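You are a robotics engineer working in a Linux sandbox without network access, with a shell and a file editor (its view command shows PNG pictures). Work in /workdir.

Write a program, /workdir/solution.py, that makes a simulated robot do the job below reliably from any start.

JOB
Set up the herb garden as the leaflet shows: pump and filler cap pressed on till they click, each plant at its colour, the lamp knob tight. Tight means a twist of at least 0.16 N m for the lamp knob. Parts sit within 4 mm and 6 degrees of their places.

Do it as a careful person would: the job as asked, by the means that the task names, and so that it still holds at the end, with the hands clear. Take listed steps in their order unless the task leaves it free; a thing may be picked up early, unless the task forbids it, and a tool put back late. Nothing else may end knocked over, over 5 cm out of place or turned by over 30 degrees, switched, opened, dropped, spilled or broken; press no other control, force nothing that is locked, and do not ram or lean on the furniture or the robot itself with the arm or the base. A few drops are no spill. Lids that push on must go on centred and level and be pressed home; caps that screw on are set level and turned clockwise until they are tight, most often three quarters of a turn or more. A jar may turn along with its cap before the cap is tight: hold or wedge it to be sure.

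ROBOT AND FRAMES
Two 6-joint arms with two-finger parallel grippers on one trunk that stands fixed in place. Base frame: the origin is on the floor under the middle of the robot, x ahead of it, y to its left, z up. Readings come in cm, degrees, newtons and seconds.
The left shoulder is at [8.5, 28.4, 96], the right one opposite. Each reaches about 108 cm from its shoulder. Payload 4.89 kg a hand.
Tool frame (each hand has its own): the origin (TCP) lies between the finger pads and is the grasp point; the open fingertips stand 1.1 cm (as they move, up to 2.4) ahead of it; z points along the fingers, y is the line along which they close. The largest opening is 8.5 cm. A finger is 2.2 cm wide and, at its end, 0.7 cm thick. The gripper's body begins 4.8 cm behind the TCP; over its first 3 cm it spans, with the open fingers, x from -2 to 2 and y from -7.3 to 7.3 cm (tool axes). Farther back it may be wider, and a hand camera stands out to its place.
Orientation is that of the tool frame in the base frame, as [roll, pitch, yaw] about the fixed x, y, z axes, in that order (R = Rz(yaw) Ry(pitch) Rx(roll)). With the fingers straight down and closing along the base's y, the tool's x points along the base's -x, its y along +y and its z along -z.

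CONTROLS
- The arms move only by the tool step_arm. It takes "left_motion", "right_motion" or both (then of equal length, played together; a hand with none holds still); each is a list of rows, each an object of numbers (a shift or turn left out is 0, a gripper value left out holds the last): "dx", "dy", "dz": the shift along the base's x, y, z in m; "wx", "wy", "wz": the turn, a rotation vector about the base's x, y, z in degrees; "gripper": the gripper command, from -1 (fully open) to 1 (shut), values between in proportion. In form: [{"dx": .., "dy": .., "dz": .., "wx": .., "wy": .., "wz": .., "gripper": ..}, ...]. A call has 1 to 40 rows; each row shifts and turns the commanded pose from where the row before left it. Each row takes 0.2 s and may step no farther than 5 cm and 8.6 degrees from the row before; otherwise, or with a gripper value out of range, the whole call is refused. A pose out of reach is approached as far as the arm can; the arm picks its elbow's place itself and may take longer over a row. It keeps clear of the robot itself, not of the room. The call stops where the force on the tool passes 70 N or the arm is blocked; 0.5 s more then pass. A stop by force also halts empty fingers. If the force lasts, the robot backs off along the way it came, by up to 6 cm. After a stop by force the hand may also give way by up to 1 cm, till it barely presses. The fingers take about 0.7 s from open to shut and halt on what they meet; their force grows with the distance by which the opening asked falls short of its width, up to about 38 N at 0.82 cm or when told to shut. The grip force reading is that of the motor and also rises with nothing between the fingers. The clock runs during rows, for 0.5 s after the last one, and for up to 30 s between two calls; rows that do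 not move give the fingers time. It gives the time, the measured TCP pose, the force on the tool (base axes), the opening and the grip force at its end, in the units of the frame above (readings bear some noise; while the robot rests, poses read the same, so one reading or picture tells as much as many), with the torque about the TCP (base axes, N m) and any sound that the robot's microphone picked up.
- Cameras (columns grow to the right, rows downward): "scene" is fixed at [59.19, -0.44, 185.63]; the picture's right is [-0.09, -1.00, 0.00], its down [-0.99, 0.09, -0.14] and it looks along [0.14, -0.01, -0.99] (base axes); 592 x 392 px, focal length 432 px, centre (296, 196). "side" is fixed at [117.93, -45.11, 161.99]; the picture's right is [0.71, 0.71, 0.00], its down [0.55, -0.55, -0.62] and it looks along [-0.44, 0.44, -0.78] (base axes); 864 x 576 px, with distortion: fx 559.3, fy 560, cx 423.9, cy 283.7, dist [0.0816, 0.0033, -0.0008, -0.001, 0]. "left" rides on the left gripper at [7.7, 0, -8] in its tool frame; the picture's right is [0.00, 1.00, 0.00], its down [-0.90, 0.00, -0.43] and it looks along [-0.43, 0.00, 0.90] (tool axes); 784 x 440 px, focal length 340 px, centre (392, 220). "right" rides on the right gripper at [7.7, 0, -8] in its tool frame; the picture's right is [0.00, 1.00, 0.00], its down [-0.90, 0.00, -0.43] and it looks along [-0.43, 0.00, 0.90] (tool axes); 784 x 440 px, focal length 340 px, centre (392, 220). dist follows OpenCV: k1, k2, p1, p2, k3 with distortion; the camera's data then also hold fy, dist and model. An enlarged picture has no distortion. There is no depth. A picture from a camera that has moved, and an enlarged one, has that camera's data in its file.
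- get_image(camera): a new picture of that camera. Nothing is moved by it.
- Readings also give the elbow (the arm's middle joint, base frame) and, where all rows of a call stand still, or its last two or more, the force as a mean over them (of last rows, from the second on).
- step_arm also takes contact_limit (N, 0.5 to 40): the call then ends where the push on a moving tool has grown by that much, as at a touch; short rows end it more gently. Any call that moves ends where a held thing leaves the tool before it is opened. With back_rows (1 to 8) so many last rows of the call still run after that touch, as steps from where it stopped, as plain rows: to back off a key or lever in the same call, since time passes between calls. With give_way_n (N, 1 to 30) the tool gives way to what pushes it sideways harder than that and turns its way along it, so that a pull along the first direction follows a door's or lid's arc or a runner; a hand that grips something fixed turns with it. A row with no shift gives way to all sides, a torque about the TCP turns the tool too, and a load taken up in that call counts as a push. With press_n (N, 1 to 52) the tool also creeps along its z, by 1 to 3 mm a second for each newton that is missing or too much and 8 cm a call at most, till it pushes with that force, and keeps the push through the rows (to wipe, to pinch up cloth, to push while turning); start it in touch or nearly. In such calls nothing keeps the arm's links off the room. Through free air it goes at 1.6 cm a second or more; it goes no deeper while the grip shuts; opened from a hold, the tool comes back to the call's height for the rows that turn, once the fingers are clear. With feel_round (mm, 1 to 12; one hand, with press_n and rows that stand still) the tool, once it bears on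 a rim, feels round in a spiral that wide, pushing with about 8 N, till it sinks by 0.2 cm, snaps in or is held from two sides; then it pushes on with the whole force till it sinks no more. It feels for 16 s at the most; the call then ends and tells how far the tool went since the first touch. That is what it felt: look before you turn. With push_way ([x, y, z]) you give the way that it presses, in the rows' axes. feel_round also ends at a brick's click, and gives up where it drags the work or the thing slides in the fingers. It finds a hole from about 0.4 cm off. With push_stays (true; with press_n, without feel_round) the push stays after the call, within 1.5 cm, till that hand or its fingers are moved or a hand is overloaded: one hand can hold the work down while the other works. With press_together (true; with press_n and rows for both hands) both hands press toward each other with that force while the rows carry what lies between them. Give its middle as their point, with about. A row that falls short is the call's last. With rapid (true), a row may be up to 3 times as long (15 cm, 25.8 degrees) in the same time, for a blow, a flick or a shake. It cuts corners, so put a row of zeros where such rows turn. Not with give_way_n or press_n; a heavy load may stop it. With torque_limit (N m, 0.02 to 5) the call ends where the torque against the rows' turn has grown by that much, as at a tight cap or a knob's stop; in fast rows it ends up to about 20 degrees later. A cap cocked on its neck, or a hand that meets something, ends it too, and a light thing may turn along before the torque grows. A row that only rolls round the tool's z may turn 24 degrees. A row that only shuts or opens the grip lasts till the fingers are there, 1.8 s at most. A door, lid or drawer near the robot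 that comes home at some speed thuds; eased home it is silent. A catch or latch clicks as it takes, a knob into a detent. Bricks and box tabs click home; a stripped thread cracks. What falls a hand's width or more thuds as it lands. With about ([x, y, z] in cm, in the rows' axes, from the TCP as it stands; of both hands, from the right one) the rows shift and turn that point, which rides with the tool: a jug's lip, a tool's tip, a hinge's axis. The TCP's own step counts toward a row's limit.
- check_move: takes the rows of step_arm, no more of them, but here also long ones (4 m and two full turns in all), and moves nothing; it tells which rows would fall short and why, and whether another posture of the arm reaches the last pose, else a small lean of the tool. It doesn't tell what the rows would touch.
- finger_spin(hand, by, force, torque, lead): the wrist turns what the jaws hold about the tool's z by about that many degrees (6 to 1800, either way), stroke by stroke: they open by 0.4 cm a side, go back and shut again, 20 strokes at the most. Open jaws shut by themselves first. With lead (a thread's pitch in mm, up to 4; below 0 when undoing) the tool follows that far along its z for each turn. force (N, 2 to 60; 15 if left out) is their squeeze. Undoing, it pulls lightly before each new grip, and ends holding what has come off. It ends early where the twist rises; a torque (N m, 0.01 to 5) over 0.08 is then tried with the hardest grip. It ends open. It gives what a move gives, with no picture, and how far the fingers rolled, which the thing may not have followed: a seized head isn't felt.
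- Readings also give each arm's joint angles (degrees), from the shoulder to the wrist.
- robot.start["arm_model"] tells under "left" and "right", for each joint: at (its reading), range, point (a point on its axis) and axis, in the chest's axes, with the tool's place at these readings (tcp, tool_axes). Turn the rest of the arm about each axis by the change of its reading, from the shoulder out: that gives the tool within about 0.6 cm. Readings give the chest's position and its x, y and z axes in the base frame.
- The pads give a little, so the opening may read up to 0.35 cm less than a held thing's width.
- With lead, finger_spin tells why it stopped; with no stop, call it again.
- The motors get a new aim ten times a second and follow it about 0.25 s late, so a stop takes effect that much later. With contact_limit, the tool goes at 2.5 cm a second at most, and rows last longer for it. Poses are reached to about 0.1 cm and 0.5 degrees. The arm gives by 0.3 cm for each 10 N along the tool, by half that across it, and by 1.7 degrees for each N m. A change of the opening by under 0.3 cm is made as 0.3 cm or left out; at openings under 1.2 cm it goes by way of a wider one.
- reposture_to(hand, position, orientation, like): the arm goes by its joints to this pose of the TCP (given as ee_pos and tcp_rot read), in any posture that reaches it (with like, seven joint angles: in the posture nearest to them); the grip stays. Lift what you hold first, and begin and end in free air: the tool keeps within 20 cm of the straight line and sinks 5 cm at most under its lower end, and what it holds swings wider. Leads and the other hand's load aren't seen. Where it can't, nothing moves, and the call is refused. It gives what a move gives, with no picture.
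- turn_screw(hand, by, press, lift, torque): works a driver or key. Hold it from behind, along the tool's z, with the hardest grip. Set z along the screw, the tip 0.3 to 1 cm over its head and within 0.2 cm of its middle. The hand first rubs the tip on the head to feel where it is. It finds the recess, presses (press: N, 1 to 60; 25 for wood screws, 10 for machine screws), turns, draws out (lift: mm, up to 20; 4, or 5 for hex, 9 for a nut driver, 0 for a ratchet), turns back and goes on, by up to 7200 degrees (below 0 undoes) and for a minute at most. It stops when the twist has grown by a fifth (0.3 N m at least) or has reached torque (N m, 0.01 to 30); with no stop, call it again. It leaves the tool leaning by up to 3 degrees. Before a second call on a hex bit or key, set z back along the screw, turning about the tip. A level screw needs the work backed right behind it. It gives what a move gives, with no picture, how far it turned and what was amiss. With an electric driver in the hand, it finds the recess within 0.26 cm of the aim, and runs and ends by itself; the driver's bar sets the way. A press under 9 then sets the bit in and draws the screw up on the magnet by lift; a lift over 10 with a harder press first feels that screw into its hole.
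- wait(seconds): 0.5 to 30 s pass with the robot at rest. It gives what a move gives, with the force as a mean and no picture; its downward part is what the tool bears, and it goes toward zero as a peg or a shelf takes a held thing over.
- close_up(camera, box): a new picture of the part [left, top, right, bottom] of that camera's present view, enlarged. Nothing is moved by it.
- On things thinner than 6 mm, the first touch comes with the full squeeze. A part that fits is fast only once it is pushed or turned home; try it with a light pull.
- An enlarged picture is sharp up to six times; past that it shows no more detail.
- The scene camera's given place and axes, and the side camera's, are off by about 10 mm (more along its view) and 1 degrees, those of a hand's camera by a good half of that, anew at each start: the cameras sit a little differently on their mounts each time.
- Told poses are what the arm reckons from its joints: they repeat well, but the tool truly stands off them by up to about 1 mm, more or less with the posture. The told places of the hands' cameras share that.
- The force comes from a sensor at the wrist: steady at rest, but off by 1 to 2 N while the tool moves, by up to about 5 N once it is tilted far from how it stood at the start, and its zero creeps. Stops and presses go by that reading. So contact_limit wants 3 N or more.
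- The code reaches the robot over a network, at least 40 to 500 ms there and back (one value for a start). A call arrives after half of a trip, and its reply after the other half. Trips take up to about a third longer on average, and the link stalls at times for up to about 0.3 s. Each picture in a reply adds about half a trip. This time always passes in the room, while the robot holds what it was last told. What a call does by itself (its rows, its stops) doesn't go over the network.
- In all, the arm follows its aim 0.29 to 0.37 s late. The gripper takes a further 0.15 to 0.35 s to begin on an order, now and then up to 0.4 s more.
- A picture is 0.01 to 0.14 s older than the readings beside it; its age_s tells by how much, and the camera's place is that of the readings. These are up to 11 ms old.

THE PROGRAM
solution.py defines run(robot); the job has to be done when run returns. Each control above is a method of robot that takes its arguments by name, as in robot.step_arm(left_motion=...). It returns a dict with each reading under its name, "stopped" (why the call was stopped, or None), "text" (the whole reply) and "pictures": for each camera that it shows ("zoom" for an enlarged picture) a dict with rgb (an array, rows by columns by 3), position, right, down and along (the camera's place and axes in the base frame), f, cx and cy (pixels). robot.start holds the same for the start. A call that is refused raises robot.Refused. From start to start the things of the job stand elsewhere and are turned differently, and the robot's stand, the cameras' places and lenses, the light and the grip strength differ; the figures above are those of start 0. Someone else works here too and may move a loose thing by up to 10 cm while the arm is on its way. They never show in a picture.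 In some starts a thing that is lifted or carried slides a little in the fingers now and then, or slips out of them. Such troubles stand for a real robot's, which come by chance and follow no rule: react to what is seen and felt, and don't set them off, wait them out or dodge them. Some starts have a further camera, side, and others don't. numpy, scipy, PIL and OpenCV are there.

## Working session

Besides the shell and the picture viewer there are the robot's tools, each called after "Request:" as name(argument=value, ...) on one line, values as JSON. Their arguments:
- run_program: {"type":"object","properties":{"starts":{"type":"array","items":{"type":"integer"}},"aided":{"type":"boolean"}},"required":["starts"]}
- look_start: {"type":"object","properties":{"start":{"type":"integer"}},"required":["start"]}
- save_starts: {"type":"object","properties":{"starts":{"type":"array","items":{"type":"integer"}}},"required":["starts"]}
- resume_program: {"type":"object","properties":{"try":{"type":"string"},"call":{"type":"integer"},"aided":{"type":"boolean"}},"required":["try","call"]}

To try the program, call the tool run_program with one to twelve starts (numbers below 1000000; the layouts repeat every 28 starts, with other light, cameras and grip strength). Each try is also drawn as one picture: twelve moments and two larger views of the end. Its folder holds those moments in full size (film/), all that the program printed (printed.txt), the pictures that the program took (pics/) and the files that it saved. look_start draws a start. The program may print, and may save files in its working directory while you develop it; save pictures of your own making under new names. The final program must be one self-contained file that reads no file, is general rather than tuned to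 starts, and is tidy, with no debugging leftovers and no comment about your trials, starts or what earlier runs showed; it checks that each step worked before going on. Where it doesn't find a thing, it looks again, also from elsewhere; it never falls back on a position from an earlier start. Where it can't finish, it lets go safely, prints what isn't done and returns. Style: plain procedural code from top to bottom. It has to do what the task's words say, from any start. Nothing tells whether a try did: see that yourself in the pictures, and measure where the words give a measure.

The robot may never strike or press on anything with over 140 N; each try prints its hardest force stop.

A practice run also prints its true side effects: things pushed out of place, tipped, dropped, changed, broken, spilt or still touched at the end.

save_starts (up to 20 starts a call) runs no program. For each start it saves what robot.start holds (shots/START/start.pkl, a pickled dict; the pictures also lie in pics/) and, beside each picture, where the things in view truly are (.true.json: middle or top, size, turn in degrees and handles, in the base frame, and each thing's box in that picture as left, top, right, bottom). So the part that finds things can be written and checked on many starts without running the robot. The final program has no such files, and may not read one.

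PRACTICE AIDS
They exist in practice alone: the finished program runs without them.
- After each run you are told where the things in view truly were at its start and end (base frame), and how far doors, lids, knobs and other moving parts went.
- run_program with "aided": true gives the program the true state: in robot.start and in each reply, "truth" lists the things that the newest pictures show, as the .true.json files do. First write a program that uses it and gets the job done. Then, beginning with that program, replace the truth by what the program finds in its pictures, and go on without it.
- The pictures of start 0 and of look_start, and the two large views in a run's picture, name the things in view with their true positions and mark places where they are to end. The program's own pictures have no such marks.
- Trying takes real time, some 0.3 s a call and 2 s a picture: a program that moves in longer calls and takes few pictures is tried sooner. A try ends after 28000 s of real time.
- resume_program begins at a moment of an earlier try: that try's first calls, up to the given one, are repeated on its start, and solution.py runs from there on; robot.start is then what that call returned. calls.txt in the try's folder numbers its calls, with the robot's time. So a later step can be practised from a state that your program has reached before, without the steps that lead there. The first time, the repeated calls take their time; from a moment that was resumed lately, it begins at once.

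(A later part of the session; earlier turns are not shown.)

View /workdir/runs/045_start65/film.png

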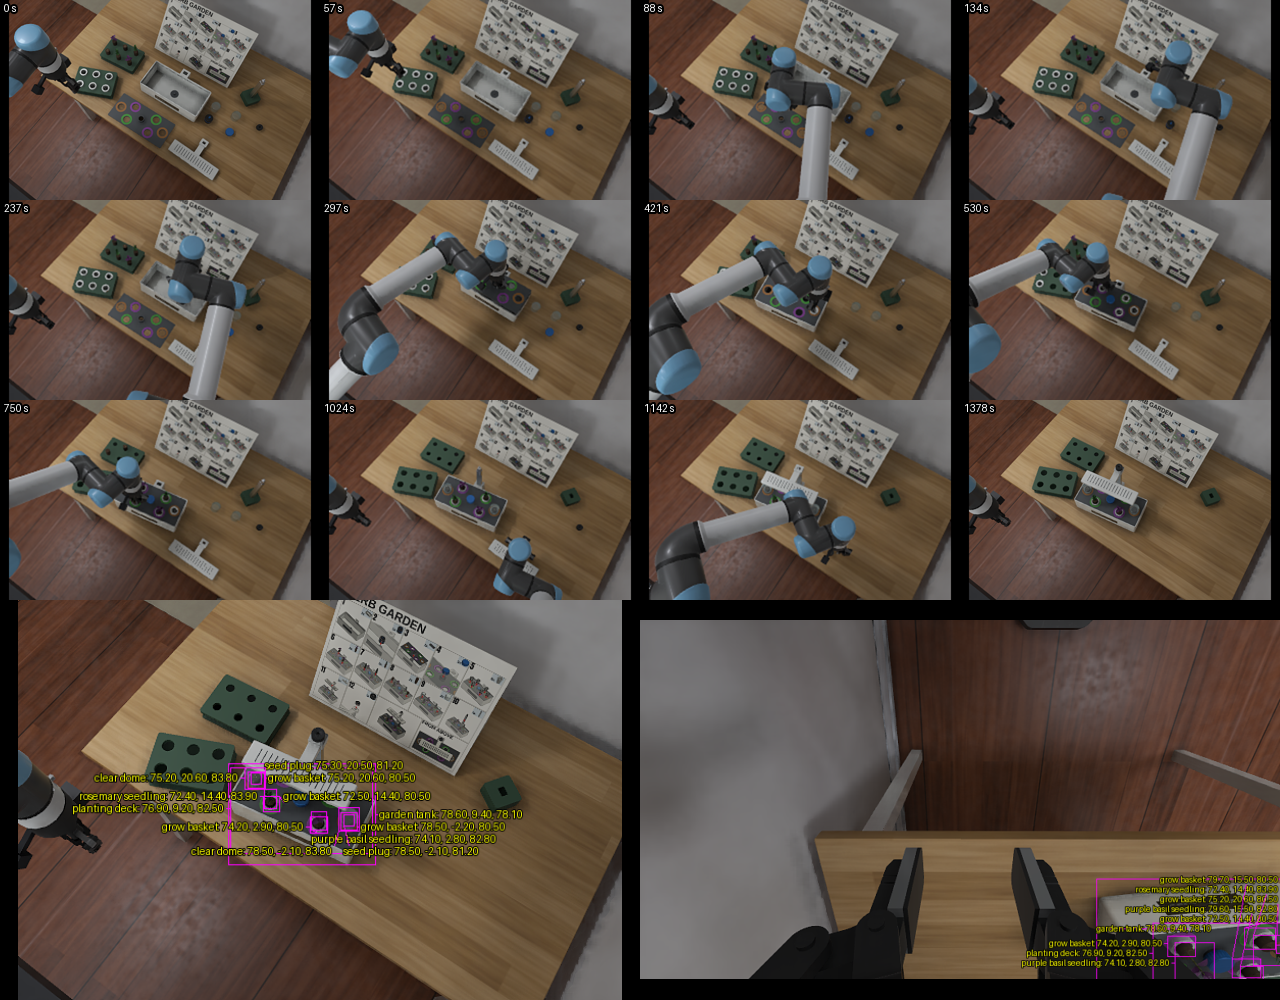

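```bash
cd /workdir && sed -n 1120,1564p solution.py
```

```text
        # The pads bring a slim part to their middle and line it up.
        grip = frame(grip[:3, 3] * (1, 0, 1), np.degrees(np.arctan2(grip[0, 2], grip[2, 2])) * Y)
        grip = grip @ frame(turn=90 * Z * (name == "post" and width < 1.7))
    return grip, width


def pick_up(hand, name, goal, depth):
    grip, width = take_hold(hand, name, goal, depth)
    held[hand] = {"name": name, "grip": grip, "first grip": grip, "width": min(width, now[hand + "_width"]),
                  "origin": (stands_on.pop(name, None), things.pop(name), sunk.get(name, 0))}
    move(hand, [shifted(tool(hand), (max(sunk.pop(name, 0), 0) + 1.2) * Z)], stride=0.8)


def part_pose(hand):
    return tool(hand) @ held[hand]["grip"]


def measure_grip(hand, view):
    """See how the part sits in the fingers: it may have slid or turned along the pads. A dome shows too faintly."""
    name, across, pads = held[hand]["name"], tool(hand)[:3, 1], carry(tool(hand), 1.5 * Z)
    if kind(name) == "dome" or fallen(part_pose(hand)):
        return
    look, spin, taken = LOOKS[kind(name)], [Z] * (name in WIDE), tool(hand) @ held[hand]["first grip"]
    pose, share = fit([view], look, taken, [X, Y] + [Z] * (name == "knob"), spin, leeway=0.4)
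    tries = []
    # The camera looks along the post, so its foot may seem in place even when it has slid far.
    if share < 0.75 or distance(pose, taken) > 0.2 or name == "post":
        tries = [(pose, [X, Y], 0.08), (part_pose(hand), [X, Y, Z], 0.12)]
        tries += [(turned(shifted(taken, -drop * Z), pitch * across, pads), [X, Y, Z], 0.12)
                  for drop in np.arange(0, 3.7 if name == "post" else 1.3, 0.6) for pitch in (-6, 0, 6)]
    for start, shifts, handicap in tries:
        slid, more = fit([view], look, start, shifts, [X, Y] + spin, leeway=0.4, pivot=pads)
        way, lean = carry(slid @ inverse(taken), pads) - pads, (slid - taken)[:3, 2]
        possible = abs(way @ across) < 0.5 and abs(lean @ across) < 0.14 and (name in ("knob", "post") or way[2] < 0.3)
        more -= handicap + max(np.linalg.norm(lean) - 0.15, 0)
        if possible and more > share:
            pose, share = slid, more
    if share > 0.5:
        held[hand]["grip"] = inverse(tool(hand)) @ pose


def tool_for(hand, goal, depth):
    """The best tool pose that has the held part at the goal."""
    name = held[hand]["name"]
    poses = [pose @ inverse(held[hand]["grip"]) for pose in fitting(name, goal)]
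    cost, index = best_of(hand, [shifted(pose, 0.5 * Z) for pose in poses], hand_balls(now[hand + "_width"] + 1),
                          things, goal[2, 3] + depth, max(depth, 0) + 0.5)
    if cost == np.inf:
        raise Trouble(f"there is no room or reach to set the {name} in its place")
    return poses[index]


def hover(hand, carrier, place, depth, height):
    """Hold the part this high over its place and measure both. Gives the tool pose that has the part in its place."""
    for _ in range(4):
        above = raised(hand, shifted(tool_for(hand, goal_on(carrier, place), depth), height * Z), 0)
        before = goal_on(carrier, place)
        travel(hand, above)
        view = picture(hand)
        measure_grip(hand, view)
        if held[hand]["name"] in KEYED or carrier == "lamp" and locate(view, carrier, 1):
            break
        find(hand, carriers(carrier)[0], view)
        if distance(tool(hand), above) < 1 and distance(before, goal_on(carrier, place)) < 1:
            break
    goal = tool_for(hand, goal_on(carrier, place), depth)
    if distance(tool(hand), shifted(goal, height * Z)) > 3:
        travel(hand, raised(hand, shifted(goal, height * Z), 0))
    return goal


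def lower(hand, goal, height, force=4):
    """Come down on the goal from this height till the part touches. Gives how much too high it then stands."""
    move(hand, [shifted(goal, height * Z)], stride=1.5, rest=2)
    way = [shifted(goal, (height - 0.1) * Z), shifted(goal, -0.7 * Z)]
    if not move(hand, way, stride=0.12, contact_limit=force)["stopped"]:
        raise Trouble("it met nothing at its place")
    return tool(hand)[2, 3] - goal[2, 3]


def press(hand, force, **options):
    """Push the part down with this force, then ease off."""
    play(hand, [{}] * 10, press_n=force, push_way=[0, 0, -1], **options)
    move(hand, [shifted(tool(hand), 0.025 * force * Z)], stride=0.3)


def feel_in(hand, goal, allowed):
    """Feel round on a rim for the way in. The part may end no more than so much too high."""
    press(hand, 9, feel_round=4)
    if tool(hand)[2, 3] - goal[2, 3] > allowed:
        raise Trouble("it did not go in")


def let_go(hand):
    """Open the fingers and draw the hand back."""
    name = held.pop(hand)["name"]
    set_opening(hand, min(now[hand + "_width"], max(GRIPS[kind(name)][1].values())) + GRIPS[kind(name)][4])
    move(hand, [backed(tool(hand), 3), raised(hand, backed(tool(hand), 8), 0)], stride=1.5, rest=2)


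def set_down(hand, carrier, pose, depth):
    """Set the held part down at this pose: on the table, or so deep in the carrier."""
    name = held[hand]["name"]
    travel(hand, raised(hand, shifted(tool_for(hand, pose, depth), (max(depth, 0) + 2.5) * Z), 0))
    measure_grip(hand, picture(hand))
    goal = tool_for(hand, pose, depth)
    if lower(hand, goal, max(depth, 0) + 1.2) > 0.6 * depth > 1:
        feel_in(hand, goal, 0.6 * depth)
    put_on(name, carrier, pose, depth)
    let_go(hand)


def push_clear(name):
    """Push a part that lies too near other things for a grip along the table into the open, with shut fingers."""
    middle, others, options = middle_of(name, things[name]) * (1, 1, 0), others_than(name), []
    body = outline(name, things[name]) - middle
    for way in disc(1, 0)[::2]:
        line = [middle + (TABLE_HEIGHT + 0.5) * Z + way * step for step in np.arange((body @ way).min() - 2, 8)]
        room = clearance(None, [frame(point + way * 3) for point in line], np.array([(0, 0, 0.5, 0)]), others)
        for hand, yaw, lean in itertools.product(hands_for(name), range(-120, 121, 15), (0, 20, 40)):
            poses = [backed(pointing(point + 0.02 * lean * Z, yaw, lean), fingertip(0)) for point in line]
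            if room.min() > 0.8 and line[-1][0] > table["front"] + 8 and min(slack(hand, pose) for pose in poses) > 1:
                gap = clearance(hand, poses + [backed(poses[0], 8)], hand_balls(0), others).min()
                options += [(min(room[-1], 9) + 4 * min(gap, 1) - lean / 20, hand, poses)] * bool(gap > 0.2)
    if name in stands_on or not options:
        raise Trouble(f"there is no room to grip the {name}")
    _, hand, poses = max(options, key=lambda option: option[0])
    set_opening(hand, 0)
    travel(hand, backed(poses[0], 8))
    move(hand, [poses[0], poses[-1]], stride=0.5, contact_limit=5)
    move(hand, [backed(tool(hand), 8)], stride=1.5)
    things[name] = shifted(things[name], (poses[-1] - poses[3])[:3, 3])
    raise Lost("it was pushed into the open")


def make_ready(name, goal, depth):
    """Move a part that cannot go straight to the goal to a free spot of the table: nearer, or turned more upright."""
    start = (stands_on.get(name), things[name], sunk.get(name, 0))
    options = {hand: picks(hand, name, upright(TABLE_HEIGHT * Z)) for hand in hands_for(name)}
    spots = [upright((x, y, TABLE_HEIGHT)) for x, y in np.random.uniform((table["front"] + 6, -40), (95, 40), (250, 2))]
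    gaps = clearance(None, spots, np.array([(0, 0, 1, 0)]), others_than(name))
    costs = [60 / np.clip(gap, 0.1, 12) + np.hypot(spot[0, 3] - 65, spot[1, 3]) / 10 for spot, gap in zip(spots, gaps)]
    spots = [spots[index] for index in np.argsort(costs)[:30]]
    ways = [(spot, goal, depth) for spot in spots if name != "post"]
    if fallen(things[name]):
        ways += [(turned(pose, yaw * Z, middle_of(name, pose)), *((goal, depth) if name == "post" else (spot, 0)))
                 for spot in spots[:12] for pose in resting(name, spot[:3, 3]) if 40 < tilt_of(pose) < 140
                 for yaw in range(0, 360, 45)]
    for pose, onward, onward_depth in ways:
        low = TABLE_HEIGHT - pose[2, 3]
        hand = next((hand for hand in options if choose_grip(hand, name, pose, low, options[hand])), None)
        put_on(name, None, pose, low)
        leads_on = hand and choose_hand(name, onward, onward_depth)
        put_on(name, *start)
        if leads_on:
            pick_up(hand, name, pose, low)
            return set_down(hand, None, pose, low)
    push_clear(name)


def preview(hand, name, carrier, place):
    """Measure a part's place with the empty hand, since the camera will not see it once the part is in the hand."""
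    for _ in range(3):
        before = goal_on(carrier, place)
        choice = name == "lamp" and choose_grip(hand, name, before, 0)
        if choice:
            travel(hand, raised(hand, shifted(before @ inverse(things[name]) @ choice[0], Z), 0))
        else:
            look_at(hand, things["tank"][:3, 3] + TANK_TOP * Z, 26)
        view = find(hand, carriers(carrier)[0], picture(hand))
        if choice:
            things["post"] = fit([view], LOOKS["post"], things["post"], [X, Y], floor=before[2, 3] - 3)[0]
        if distance(before, goal_on(carrier, place)) < 1:
            return


def fetch(name, carrier, place, depth):
    """Pick the part up with a hand that can bring it to its place, and give that hand."""
    for _ in range(4):
        hand = choose_hand(name, goal_on(carrier, place), depth)
        if hand:
            break
        make_ready(name, goal_on(carrier, place), depth)
    else:
        raise Trouble(f"no hand can bring the {name} to its place")
    if name in KEYED:
        set_opening(hand, max(GRIPS[name][1].values()) + GRIPS[name][4])
        preview(hand, name, carrier, place)
    pick_up(hand, name, goal_on(carrier, place), depth)
    return hand


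def recover(hand, name, homes):
    """Find a part that has left the fingers or is not where it was."""
    if hand in held:
        homes = homes + [held[hand]["origin"]]
        things[name] = part_pose(hand)
        let_go(hand)
    spot = np.r_[middle_of(name, things[name])[:2], TABLE_HEIGHT]
    put_on(name, None, upright(spot), 0)
    set_opening(hand, WIDE_OPEN)
    if find_fallen(hand, name, spot, homes):
        return
    for view in lookouts():
        pose = search_table(view, name, 3)
        if pose is not None and find_fallen("left" if pose[1, 3] > 0 else "right", name, middle_of(name, pose), homes):
            return
    put_on(name, None, upright(spot), 0)
    raise Trouble("it was not found again")


def sits(hand, name):
    """Whether the part is seen where it has been put. A clear dome shows faintly, and may need more than one look."""
    for yaw in (40, -40, 0):
        view = picture(hand)
        locate(view, carriers(name)[0], 1)
        goal = things[name]
        if kind(name) != "dome":
            return locate(view, name, 1.5) and distance(goal, things[name]) < 0.9
        if fit([view_of(view, name)], LOOKS["dome"], goal, [X, Y], floor=floor_of(name), leeway=0.3)[1] > 0.35:
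            return True
        look_at(hand, goal[:3, 3], 22, yaw)
    return False


def install(name, carrier, place, depth, height, seat):
    """Bring a part to its place on the carrier, seat it, and see that it sits there."""
    lost, seated = False, name not in FASTENED
    for attempt in range(8):
        try:
            if lost:
                recover(now["hand"], name, [(carrier, goal_on(carrier, place), depth)])
                lost = False
                if seated and distance(things[name], goal_on(carrier, place)) < 0.6 and tilt_of(things[name]) < 6:
                    return put_on(name, carrier, goal_on(carrier, place), depth)
                seated = name not in FASTENED
            elif attempt:
                move(now["hand"], [raised(now["hand"], tool(now["hand"]), tool(now["hand"])[2, 3] + 3)], stride=1.0)
                if held:
                    measure_grip(now["hand"], picture(now["hand"]))
                if held and attempt % 2 == 0:
                    set_down(now["hand"], *held[now["hand"]]["origin"])
            hand = now["hand"] if held else fetch(name, carrier, place, depth)
            seat(hand, hover(hand, carrier, place, depth, height), depth)
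            seated = True
            put_on(name, carrier, goal_on(carrier, place), depth)
            let_go(hand)
            if sits(hand, name) or name == "deck":
                return
            raise Lost("it is not seen at its place")
        except Trouble as trouble:
            lost = lost or isinstance(trouble, Lost)
            print(f"{name}: {trouble}")
    raise Trouble(f"the {name} could not be put in its place")

# ---------------------------------------------------------------- the steps

KNOB_TORQUE, PITCH_MM = 0.25, 1


def click_on(hand, goal, _):
    """Press the part on till it clicks."""
    clicks = now["clicks"]
    high = lower(hand, goal, 2.0, 6)
    if high < 0.5:
        press(hand, 32)
    if now["clicks"] == clicks:
        press(hand, 38, feel_round=4)
    if now["clicks"] == clicks:
        raise Trouble("it did not click")


def set_in(hand, goal, depth):
    """Lower the part into its place. Where it comes down on the rim, feel round for the way in."""
    if lower(hand, goal, depth + 0.6) > 0.4:
        feel_in(hand, goal, min(0.9, 0.7 * depth))


def fit_pump():
    install("pump", "tank", frame(SEAT_TOP * Z), 0, 9.5, click_on)


def fit_deck():
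    place = frame(LEDGE * Z)
    for _ in range(3):
        install("deck", "tank", place, 0, 2.8, lambda hand, goal, _: set_in(hand, goal, TANK_TOP - LEDGE))
        things["deck"], share = fit([picture(now["hand"])], LOOKS["deck"], things["deck"], [X, Y, Z], [X, Y, Z])
        if share > 0.8 and tilt_of(things["deck"]) < 0.8 and abs(things["deck"][2, 3] - TABLE_HEIGHT - LEDGE) < 0.25:
            break
    else:
        raise Trouble("the deck does not lie flat in the tank")
    # From here on the tank is measured by the deck's rings.
    del things["pump"], stands_on["pump"], stands_on["deck"]
    things["deck"] = upright((*things["deck"][:2, 3], TABLE_HEIGHT + LEDGE), yaw_of(things["deck"]))
    put_on("tank", "deck", things["deck"] @ inverse(place), 0)


def reach_to_stud(hand, tank):
    """The hand's spare reach where it holds the knob straight over the post of a tank that stands there."""
    return slack(hand, pointing(carry(tank, (SOCKET_X, 0, SOCKET_FLOOR + STUD_TOP + 4)), 0, 0))


def free_spot():
    """The best free place to which the tank can slide, so that a hand reaches straight down onto its post."""
    start, balls, others = things["tank"], part_balls("tank", np.eye(4)), others_than("deck")
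    spots = [upright((x, y, TABLE_HEIGHT), yaw) for x in np.arange(table["front"] + 8, start[0, 3] + 1, 1.0)
             for y in start[1, 3] + np.arange(-8, 8.1, 1.0) for yaw in (-8, 0, 8)]
    spots = [spot for spot in spots if max(reach_to_stud(hand, spot) for hand in SIDES) > 1]
    costs = [3 * (reach_to_stud("right", spot) < 1) + 4 / np.clip(gap, 0.1, 3) + distance(start, spot) / 10
             + abs(yaw_of(spot)) / 20 for spot, gap in zip(spots, clearance(None, spots, balls, others))]
    need = min(0.5, clearance(None, [start], balls, others)[0] - 0.1)
    for index in np.argsort(costs)[:200]:
        for corner in (start, shifted(start, -5 * X), shifted(spots[index], 8 * X)):
            if clearance(None, between(start, [corner, spots[index]], 1, 2), balls, others).min() > need:
                return corner, spots[index]
    raise Trouble("there is no room to bring the tank within reach")


def pull_tank():
    """Slide the tank nearer by the deck's neck: the knob can only be turned from straight above."""
    for _ in range(4):
        if max(reach_to_stud(hand, things["tank"]) for hand in SIDES) > 0.3:
            return
        try:
            goal = free_spot()[1] @ frame(LEDGE * Z)
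            hand = choose_hand("deck", goal, 0) or now["hand"]
            grip, width = take_hold(hand, "deck", goal, 0)
            way = [pose @ frame(LEDGE * Z) @ inverse(grip) for pose in free_spot()]
            held[hand] = {"name": "deck", "grip": grip, "width": width}
            move(hand, way, stride=0.5, swing=1.5, contact_limit=15)
        except Trouble as trouble:
            print(f"tank: {trouble}")
        hand = now["hand"]
        if held:
            relocate("deck", upright((*part_pose(hand)[:2, 3], TABLE_HEIGHT + LEDGE), yaw_of(part_pose(hand))))
            let_go(hand)
        see(hand, "deck")
    raise Trouble("the tank could not be brought within reach")


def fit_cap():
    install("cap", "deck", frame(CAP_FOOT * Z), 0, 3.5, click_on)


def fit_baskets():
    for number, ((x, y), _) in enumerate(RINGS, 1):
        install(f"basket {number}", "deck", frame((x, y, DECK_TOP - FLANGE)), FLANGE, FLANGE + 2, set_in)


def fit_plants():
    depth = BASKET_TOP - PLUG_FOOT
    for plant, colour in (("basil", "purple"), ("rosemary", "green"), ("seed plug", "orange")):
        baskets = [f"basket {number}" for number, ring in enumerate(RINGS, 1) if ring[1] == colour]
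        for number, basket in enumerate(baskets, 1):
            install(f"{plant} {number}", basket, frame(PLUG_FOOT * Z), depth, depth + 1.5, set_in)


def fit_domes():
    for number, ((x, y), _) in enumerate([ring for ring in RINGS if ring[1] == "orange"], 1):
        install(f"dome {number}", "deck", frame((x, y, DECK_TOP)), 0, 4, lambda hand, goal, _: set_in(hand, goal, 2.0))


def fit_post():
    yaw = (yaw_of(things["block"]) + 45) % 90 - 45
    look_at("right", things["block"][:3, 3] + 8 * Z, 30, yaw)
    view = find("right", "block", picture("right"))
    poses = [things["block"] @ upright(HOLDER_FLOOR * Z, yaw) for yaw in (0, 90)]
    shares = [fit([view], LOOKS["post"], pose, [X, Y], floor=floor_of("post"), leeway=0.3)[1] for pose in poses]
    things["post"] = poses[int(np.argmax(shares))]
    depth = TANK_TOP - SOCKET_FLOOR
    install("post", "tank", frame((SOCKET_X, 0, SOCKET_FLOOR)), depth, depth + 3.5, set_in)


def fit_lamp():
    install("lamp", "post", frame(SHOULDER * Z), 0, 4.0, lambda hand, goal, _: set_in(hand, goal, STUD_TOP - SHOULDER))


def screw_on(hand, goal, _):
    """Set the knob on the stud and turn it till it is down and stays put under the full twist."""
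    grip, unloaded = held[hand]["grip"], now[hand + "_wrist_force"][2]
    lower(hand, goal, 1.8)
    for options in ({}, {"feel_round": 3}):
        press(hand, 7, **options)
        if tool(hand)[2, 3] - goal[2, 3] < 0.82:
            break
    else:
        # A light pull tells whether the thread has taken it all the same.
        move(hand, [shifted(tool(hand), 0.9 * Z)], stride=0.2, rest=4)
        if now[hand + "_wrist_force"][2] > unloaded - 2:
            raise Trouble("it did not go onto the stud")
        press(hand, 7)
    knob, stops = part_pose(hand), 0
    for count in range(12):
        reply = command("finger_spin", hand=hand, by=720, force=20, torque=KNOB_TORQUE, lead=PITCH_MM)
        seen, share = fit([picture(hand)], LOOKS["knob"], knob, [X, Y, Z])
        if share < 0.5 and count == 0:
            raise Lost("it came off the stud")
        knob = seen if share >= 0.5 else part_pose(hand)
        down = knob[2, 3] - (goal @ grip)[2, 3] < 0.3
        stops = stops + 1 if down and "torque asked" in str(reply["stopped"]) else 0
        now["tight"] = stops >= 2 and reply["fingers rolled"] < 20
        if now["tight"]:
            return
        move(hand, [upright(knob[:3, 3], yaw_of(goal @ grip)) @ inverse(grip)], stride=0.3, rest=2)


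def fit_knob():
    install("knob", "lamp", frame(HUB_TOP * Z), 0, 5.0, screw_on)
    if not now["tight"]:
        raise Trouble("the knob did not get tight")


def withdraw(hand):
    """Put back what the hand still holds and park it. Failing that, lower the load till it touches, and let go."""
    try:
        if hand in held:
            set_down(hand, *held[hand]["origin"])
        park(hand)
    except Trouble as trouble:
        print(f"{hand} hand: {trouble}")
        if held.pop(hand, None):
            move(hand, [shifted(tool(hand), (TABLE_HEIGHT - tool(hand)[2, 3]) * Z)], stride=0.4, contact_limit=5)
            set_opening(hand, now[hand + "_width"] + 1.5)
        move(hand, [raised(hand, backed(tool(hand), 8), 0)], stride=1.5)


STEPS = [("finding the parts", survey), ("the pump", fit_pump), ("the deck", fit_deck),
         ("bringing the tank within reach", pull_tank), ("the filler cap", fit_cap), ("the baskets", fit_baskets),
         ("the plants", fit_plants), ("the domes", fit_domes), ("the post", fit_post), ("the lamp", fit_lamp),
         ("the knob", fit_knob)]


def run(robot):
    for known in (now, things, stands_on, sunk, held, gains, mounts, levels, table):
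        known.clear()
    now.update(robot.start, robot=robot, hand="right", clicks=0)
    for index, (_, step) in enumerate(STEPS):
        try:
            step()
        except Exception as trouble:  # Whatever went wrong, the hand still has to let go and get clear.
            print(f"Stopped: {trouble}. Not done: {', '.join(what for what, _ in STEPS[index:])}.")
            break
    else:
        print("The herb garden is set up.")
    withdraw(now["hand"])
```

```bash
cd /workdir && awk '$2>990 && $2<1300' runs/045_start65/calls.txt | awk '{printf "%s:%s:%s  ", $1,$2,$4} END{print ""}' | fold -w 200; ls runs/045_start65/pics | grep png | tail -40 | tr '\n' ' '; cat mont.py
```

```text
373:996.4:step_arm  374:996.5:get_image  375:1000.9:step_arm  376:1004.5:step_arm  377:1006.1:step_arm  378:1008.8:step_arm  379:1009.9:step_arm  380:1013.4:step_arm  381:1013.6:get_image  382:1017.3:
step_arm  383:1017.5:get_image  384:1019.8:step_arm  385:1024.5:step_arm  386:1026.8:step_arm  387:1028.1:step_arm  388:1034.6:step_arm  389:1034.8:get_image  390:1039.6:step_arm  391:1039.8:get_image
  392:1044.7:step_arm  393:1044.9:get_image  394:1052.9:step_arm  395:1053.0:get_image  396:1057.8:step_arm  397:1061.5:step_arm  398:1063.0:step_arm  399:1065.5:step_arm  400:1066.6:step_arm  401:106
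9.9:step_arm  402:1070.0:get_image  403:1073.8:step_arm  404:1074.0:get_image  405:1076.2:step_arm  406:1080.9:step_arm  407:1083.3:step_arm  408:1084.6:step_arm  409:1090.9:step_arm  410:1091.0:get_i
mage  411:1092.8:step_arm  412:1100.0:step_arm  413:1101.5:step_arm  414:1104.2:step_arm  415:1104.3:get_image  416:1106.8:step_arm  417:1111.1:step_arm  418:1111.3:get_image  419:1113.2:step_arm  420
:1117.9:step_arm  421:1119.6:step_arm  422:1120.9:step_arm  423:1124.7:step_arm  424:1124.8:get_image  425:1126.5:step_arm  426:1129.9:step_arm  427:1131.4:step_arm  428:1133.8:step_arm  429:1137.0:st
ep_arm  430:1141.6:step_arm  431:1141.8:get_image  432:1143.5:step_arm  433:1148.2:step_arm  434:1150.6:step_arm  435:1151.9:step_arm  436:1157.5:step_arm  437:1157.6:get_image  438:1159.8:step_arm  4
39:1163.5:step_arm  440:1166.4:step_arm  441:1167.5:step_arm  442:1222.5:finger_spin  443:1222.7:get_image  444:1224.3:step_arm  445:1280.8:finger_spin  446:1280.9:get_image  447:1282.5:step_arm  
342_left.png 348_left.png 353_right.png 359_right.png 364_right.png 366_right.png 373_right.png 378_right.png 380_right.png 383_right.png 385_right.png 392_right.png 398_right.png 401_right.png 403_right.png 410_right.png 412_right.png 414_right.png 418_right.png 420_right.png 427_right.png 429_right.png 436_right.png 438_right.png 440_right.png 442_right.png 449_right.png 451_right.png 458_right.png 463_right.png 466_right.png 472_right.png 480_left.png 486_left.png 493_left.png 496_left.png 500_left.png 503_left.png 506_left.png 509_left.png import sys, cv2, numpy as np
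def montage(files, out, cols=3, scale=1.0, labels=None):
    ims=[cv2.imread(f) if isinstance(f,str) else f for f in files]
    h=max(i.shape[0] for i in ims); w=max(i.shape[1] for i in ims)
    rows=(len(ims)+cols-1)//cols
    M=np.zeros((rows*h,cols*w,3),np.uint8)
    for k,i in enumerate(ims):
        i=i.copy()
        lab = labels[k] if labels else (files[k][-28:] if isinstance(files[k],str) else str(k))
        cv2.putText(i,lab,(4,14),0,0.5,(0,255,255),1)
        M[(k//cols)*h:(k//cols)*h+i.shape[0],(k%cols)*w:(k%cols)*w+i.shape[1]]=i
    if scale!=1: M=cv2.resize(M,None,fx=scale,fy=scale,interpolation=cv2.INTER_AREA)
    cv2.imwrite(out,M)
if __name__=='__main__':
    montage(sys.argv[4:],sys.argv[1],int(sys.argv[2]),float(sys.argv[3]))
```

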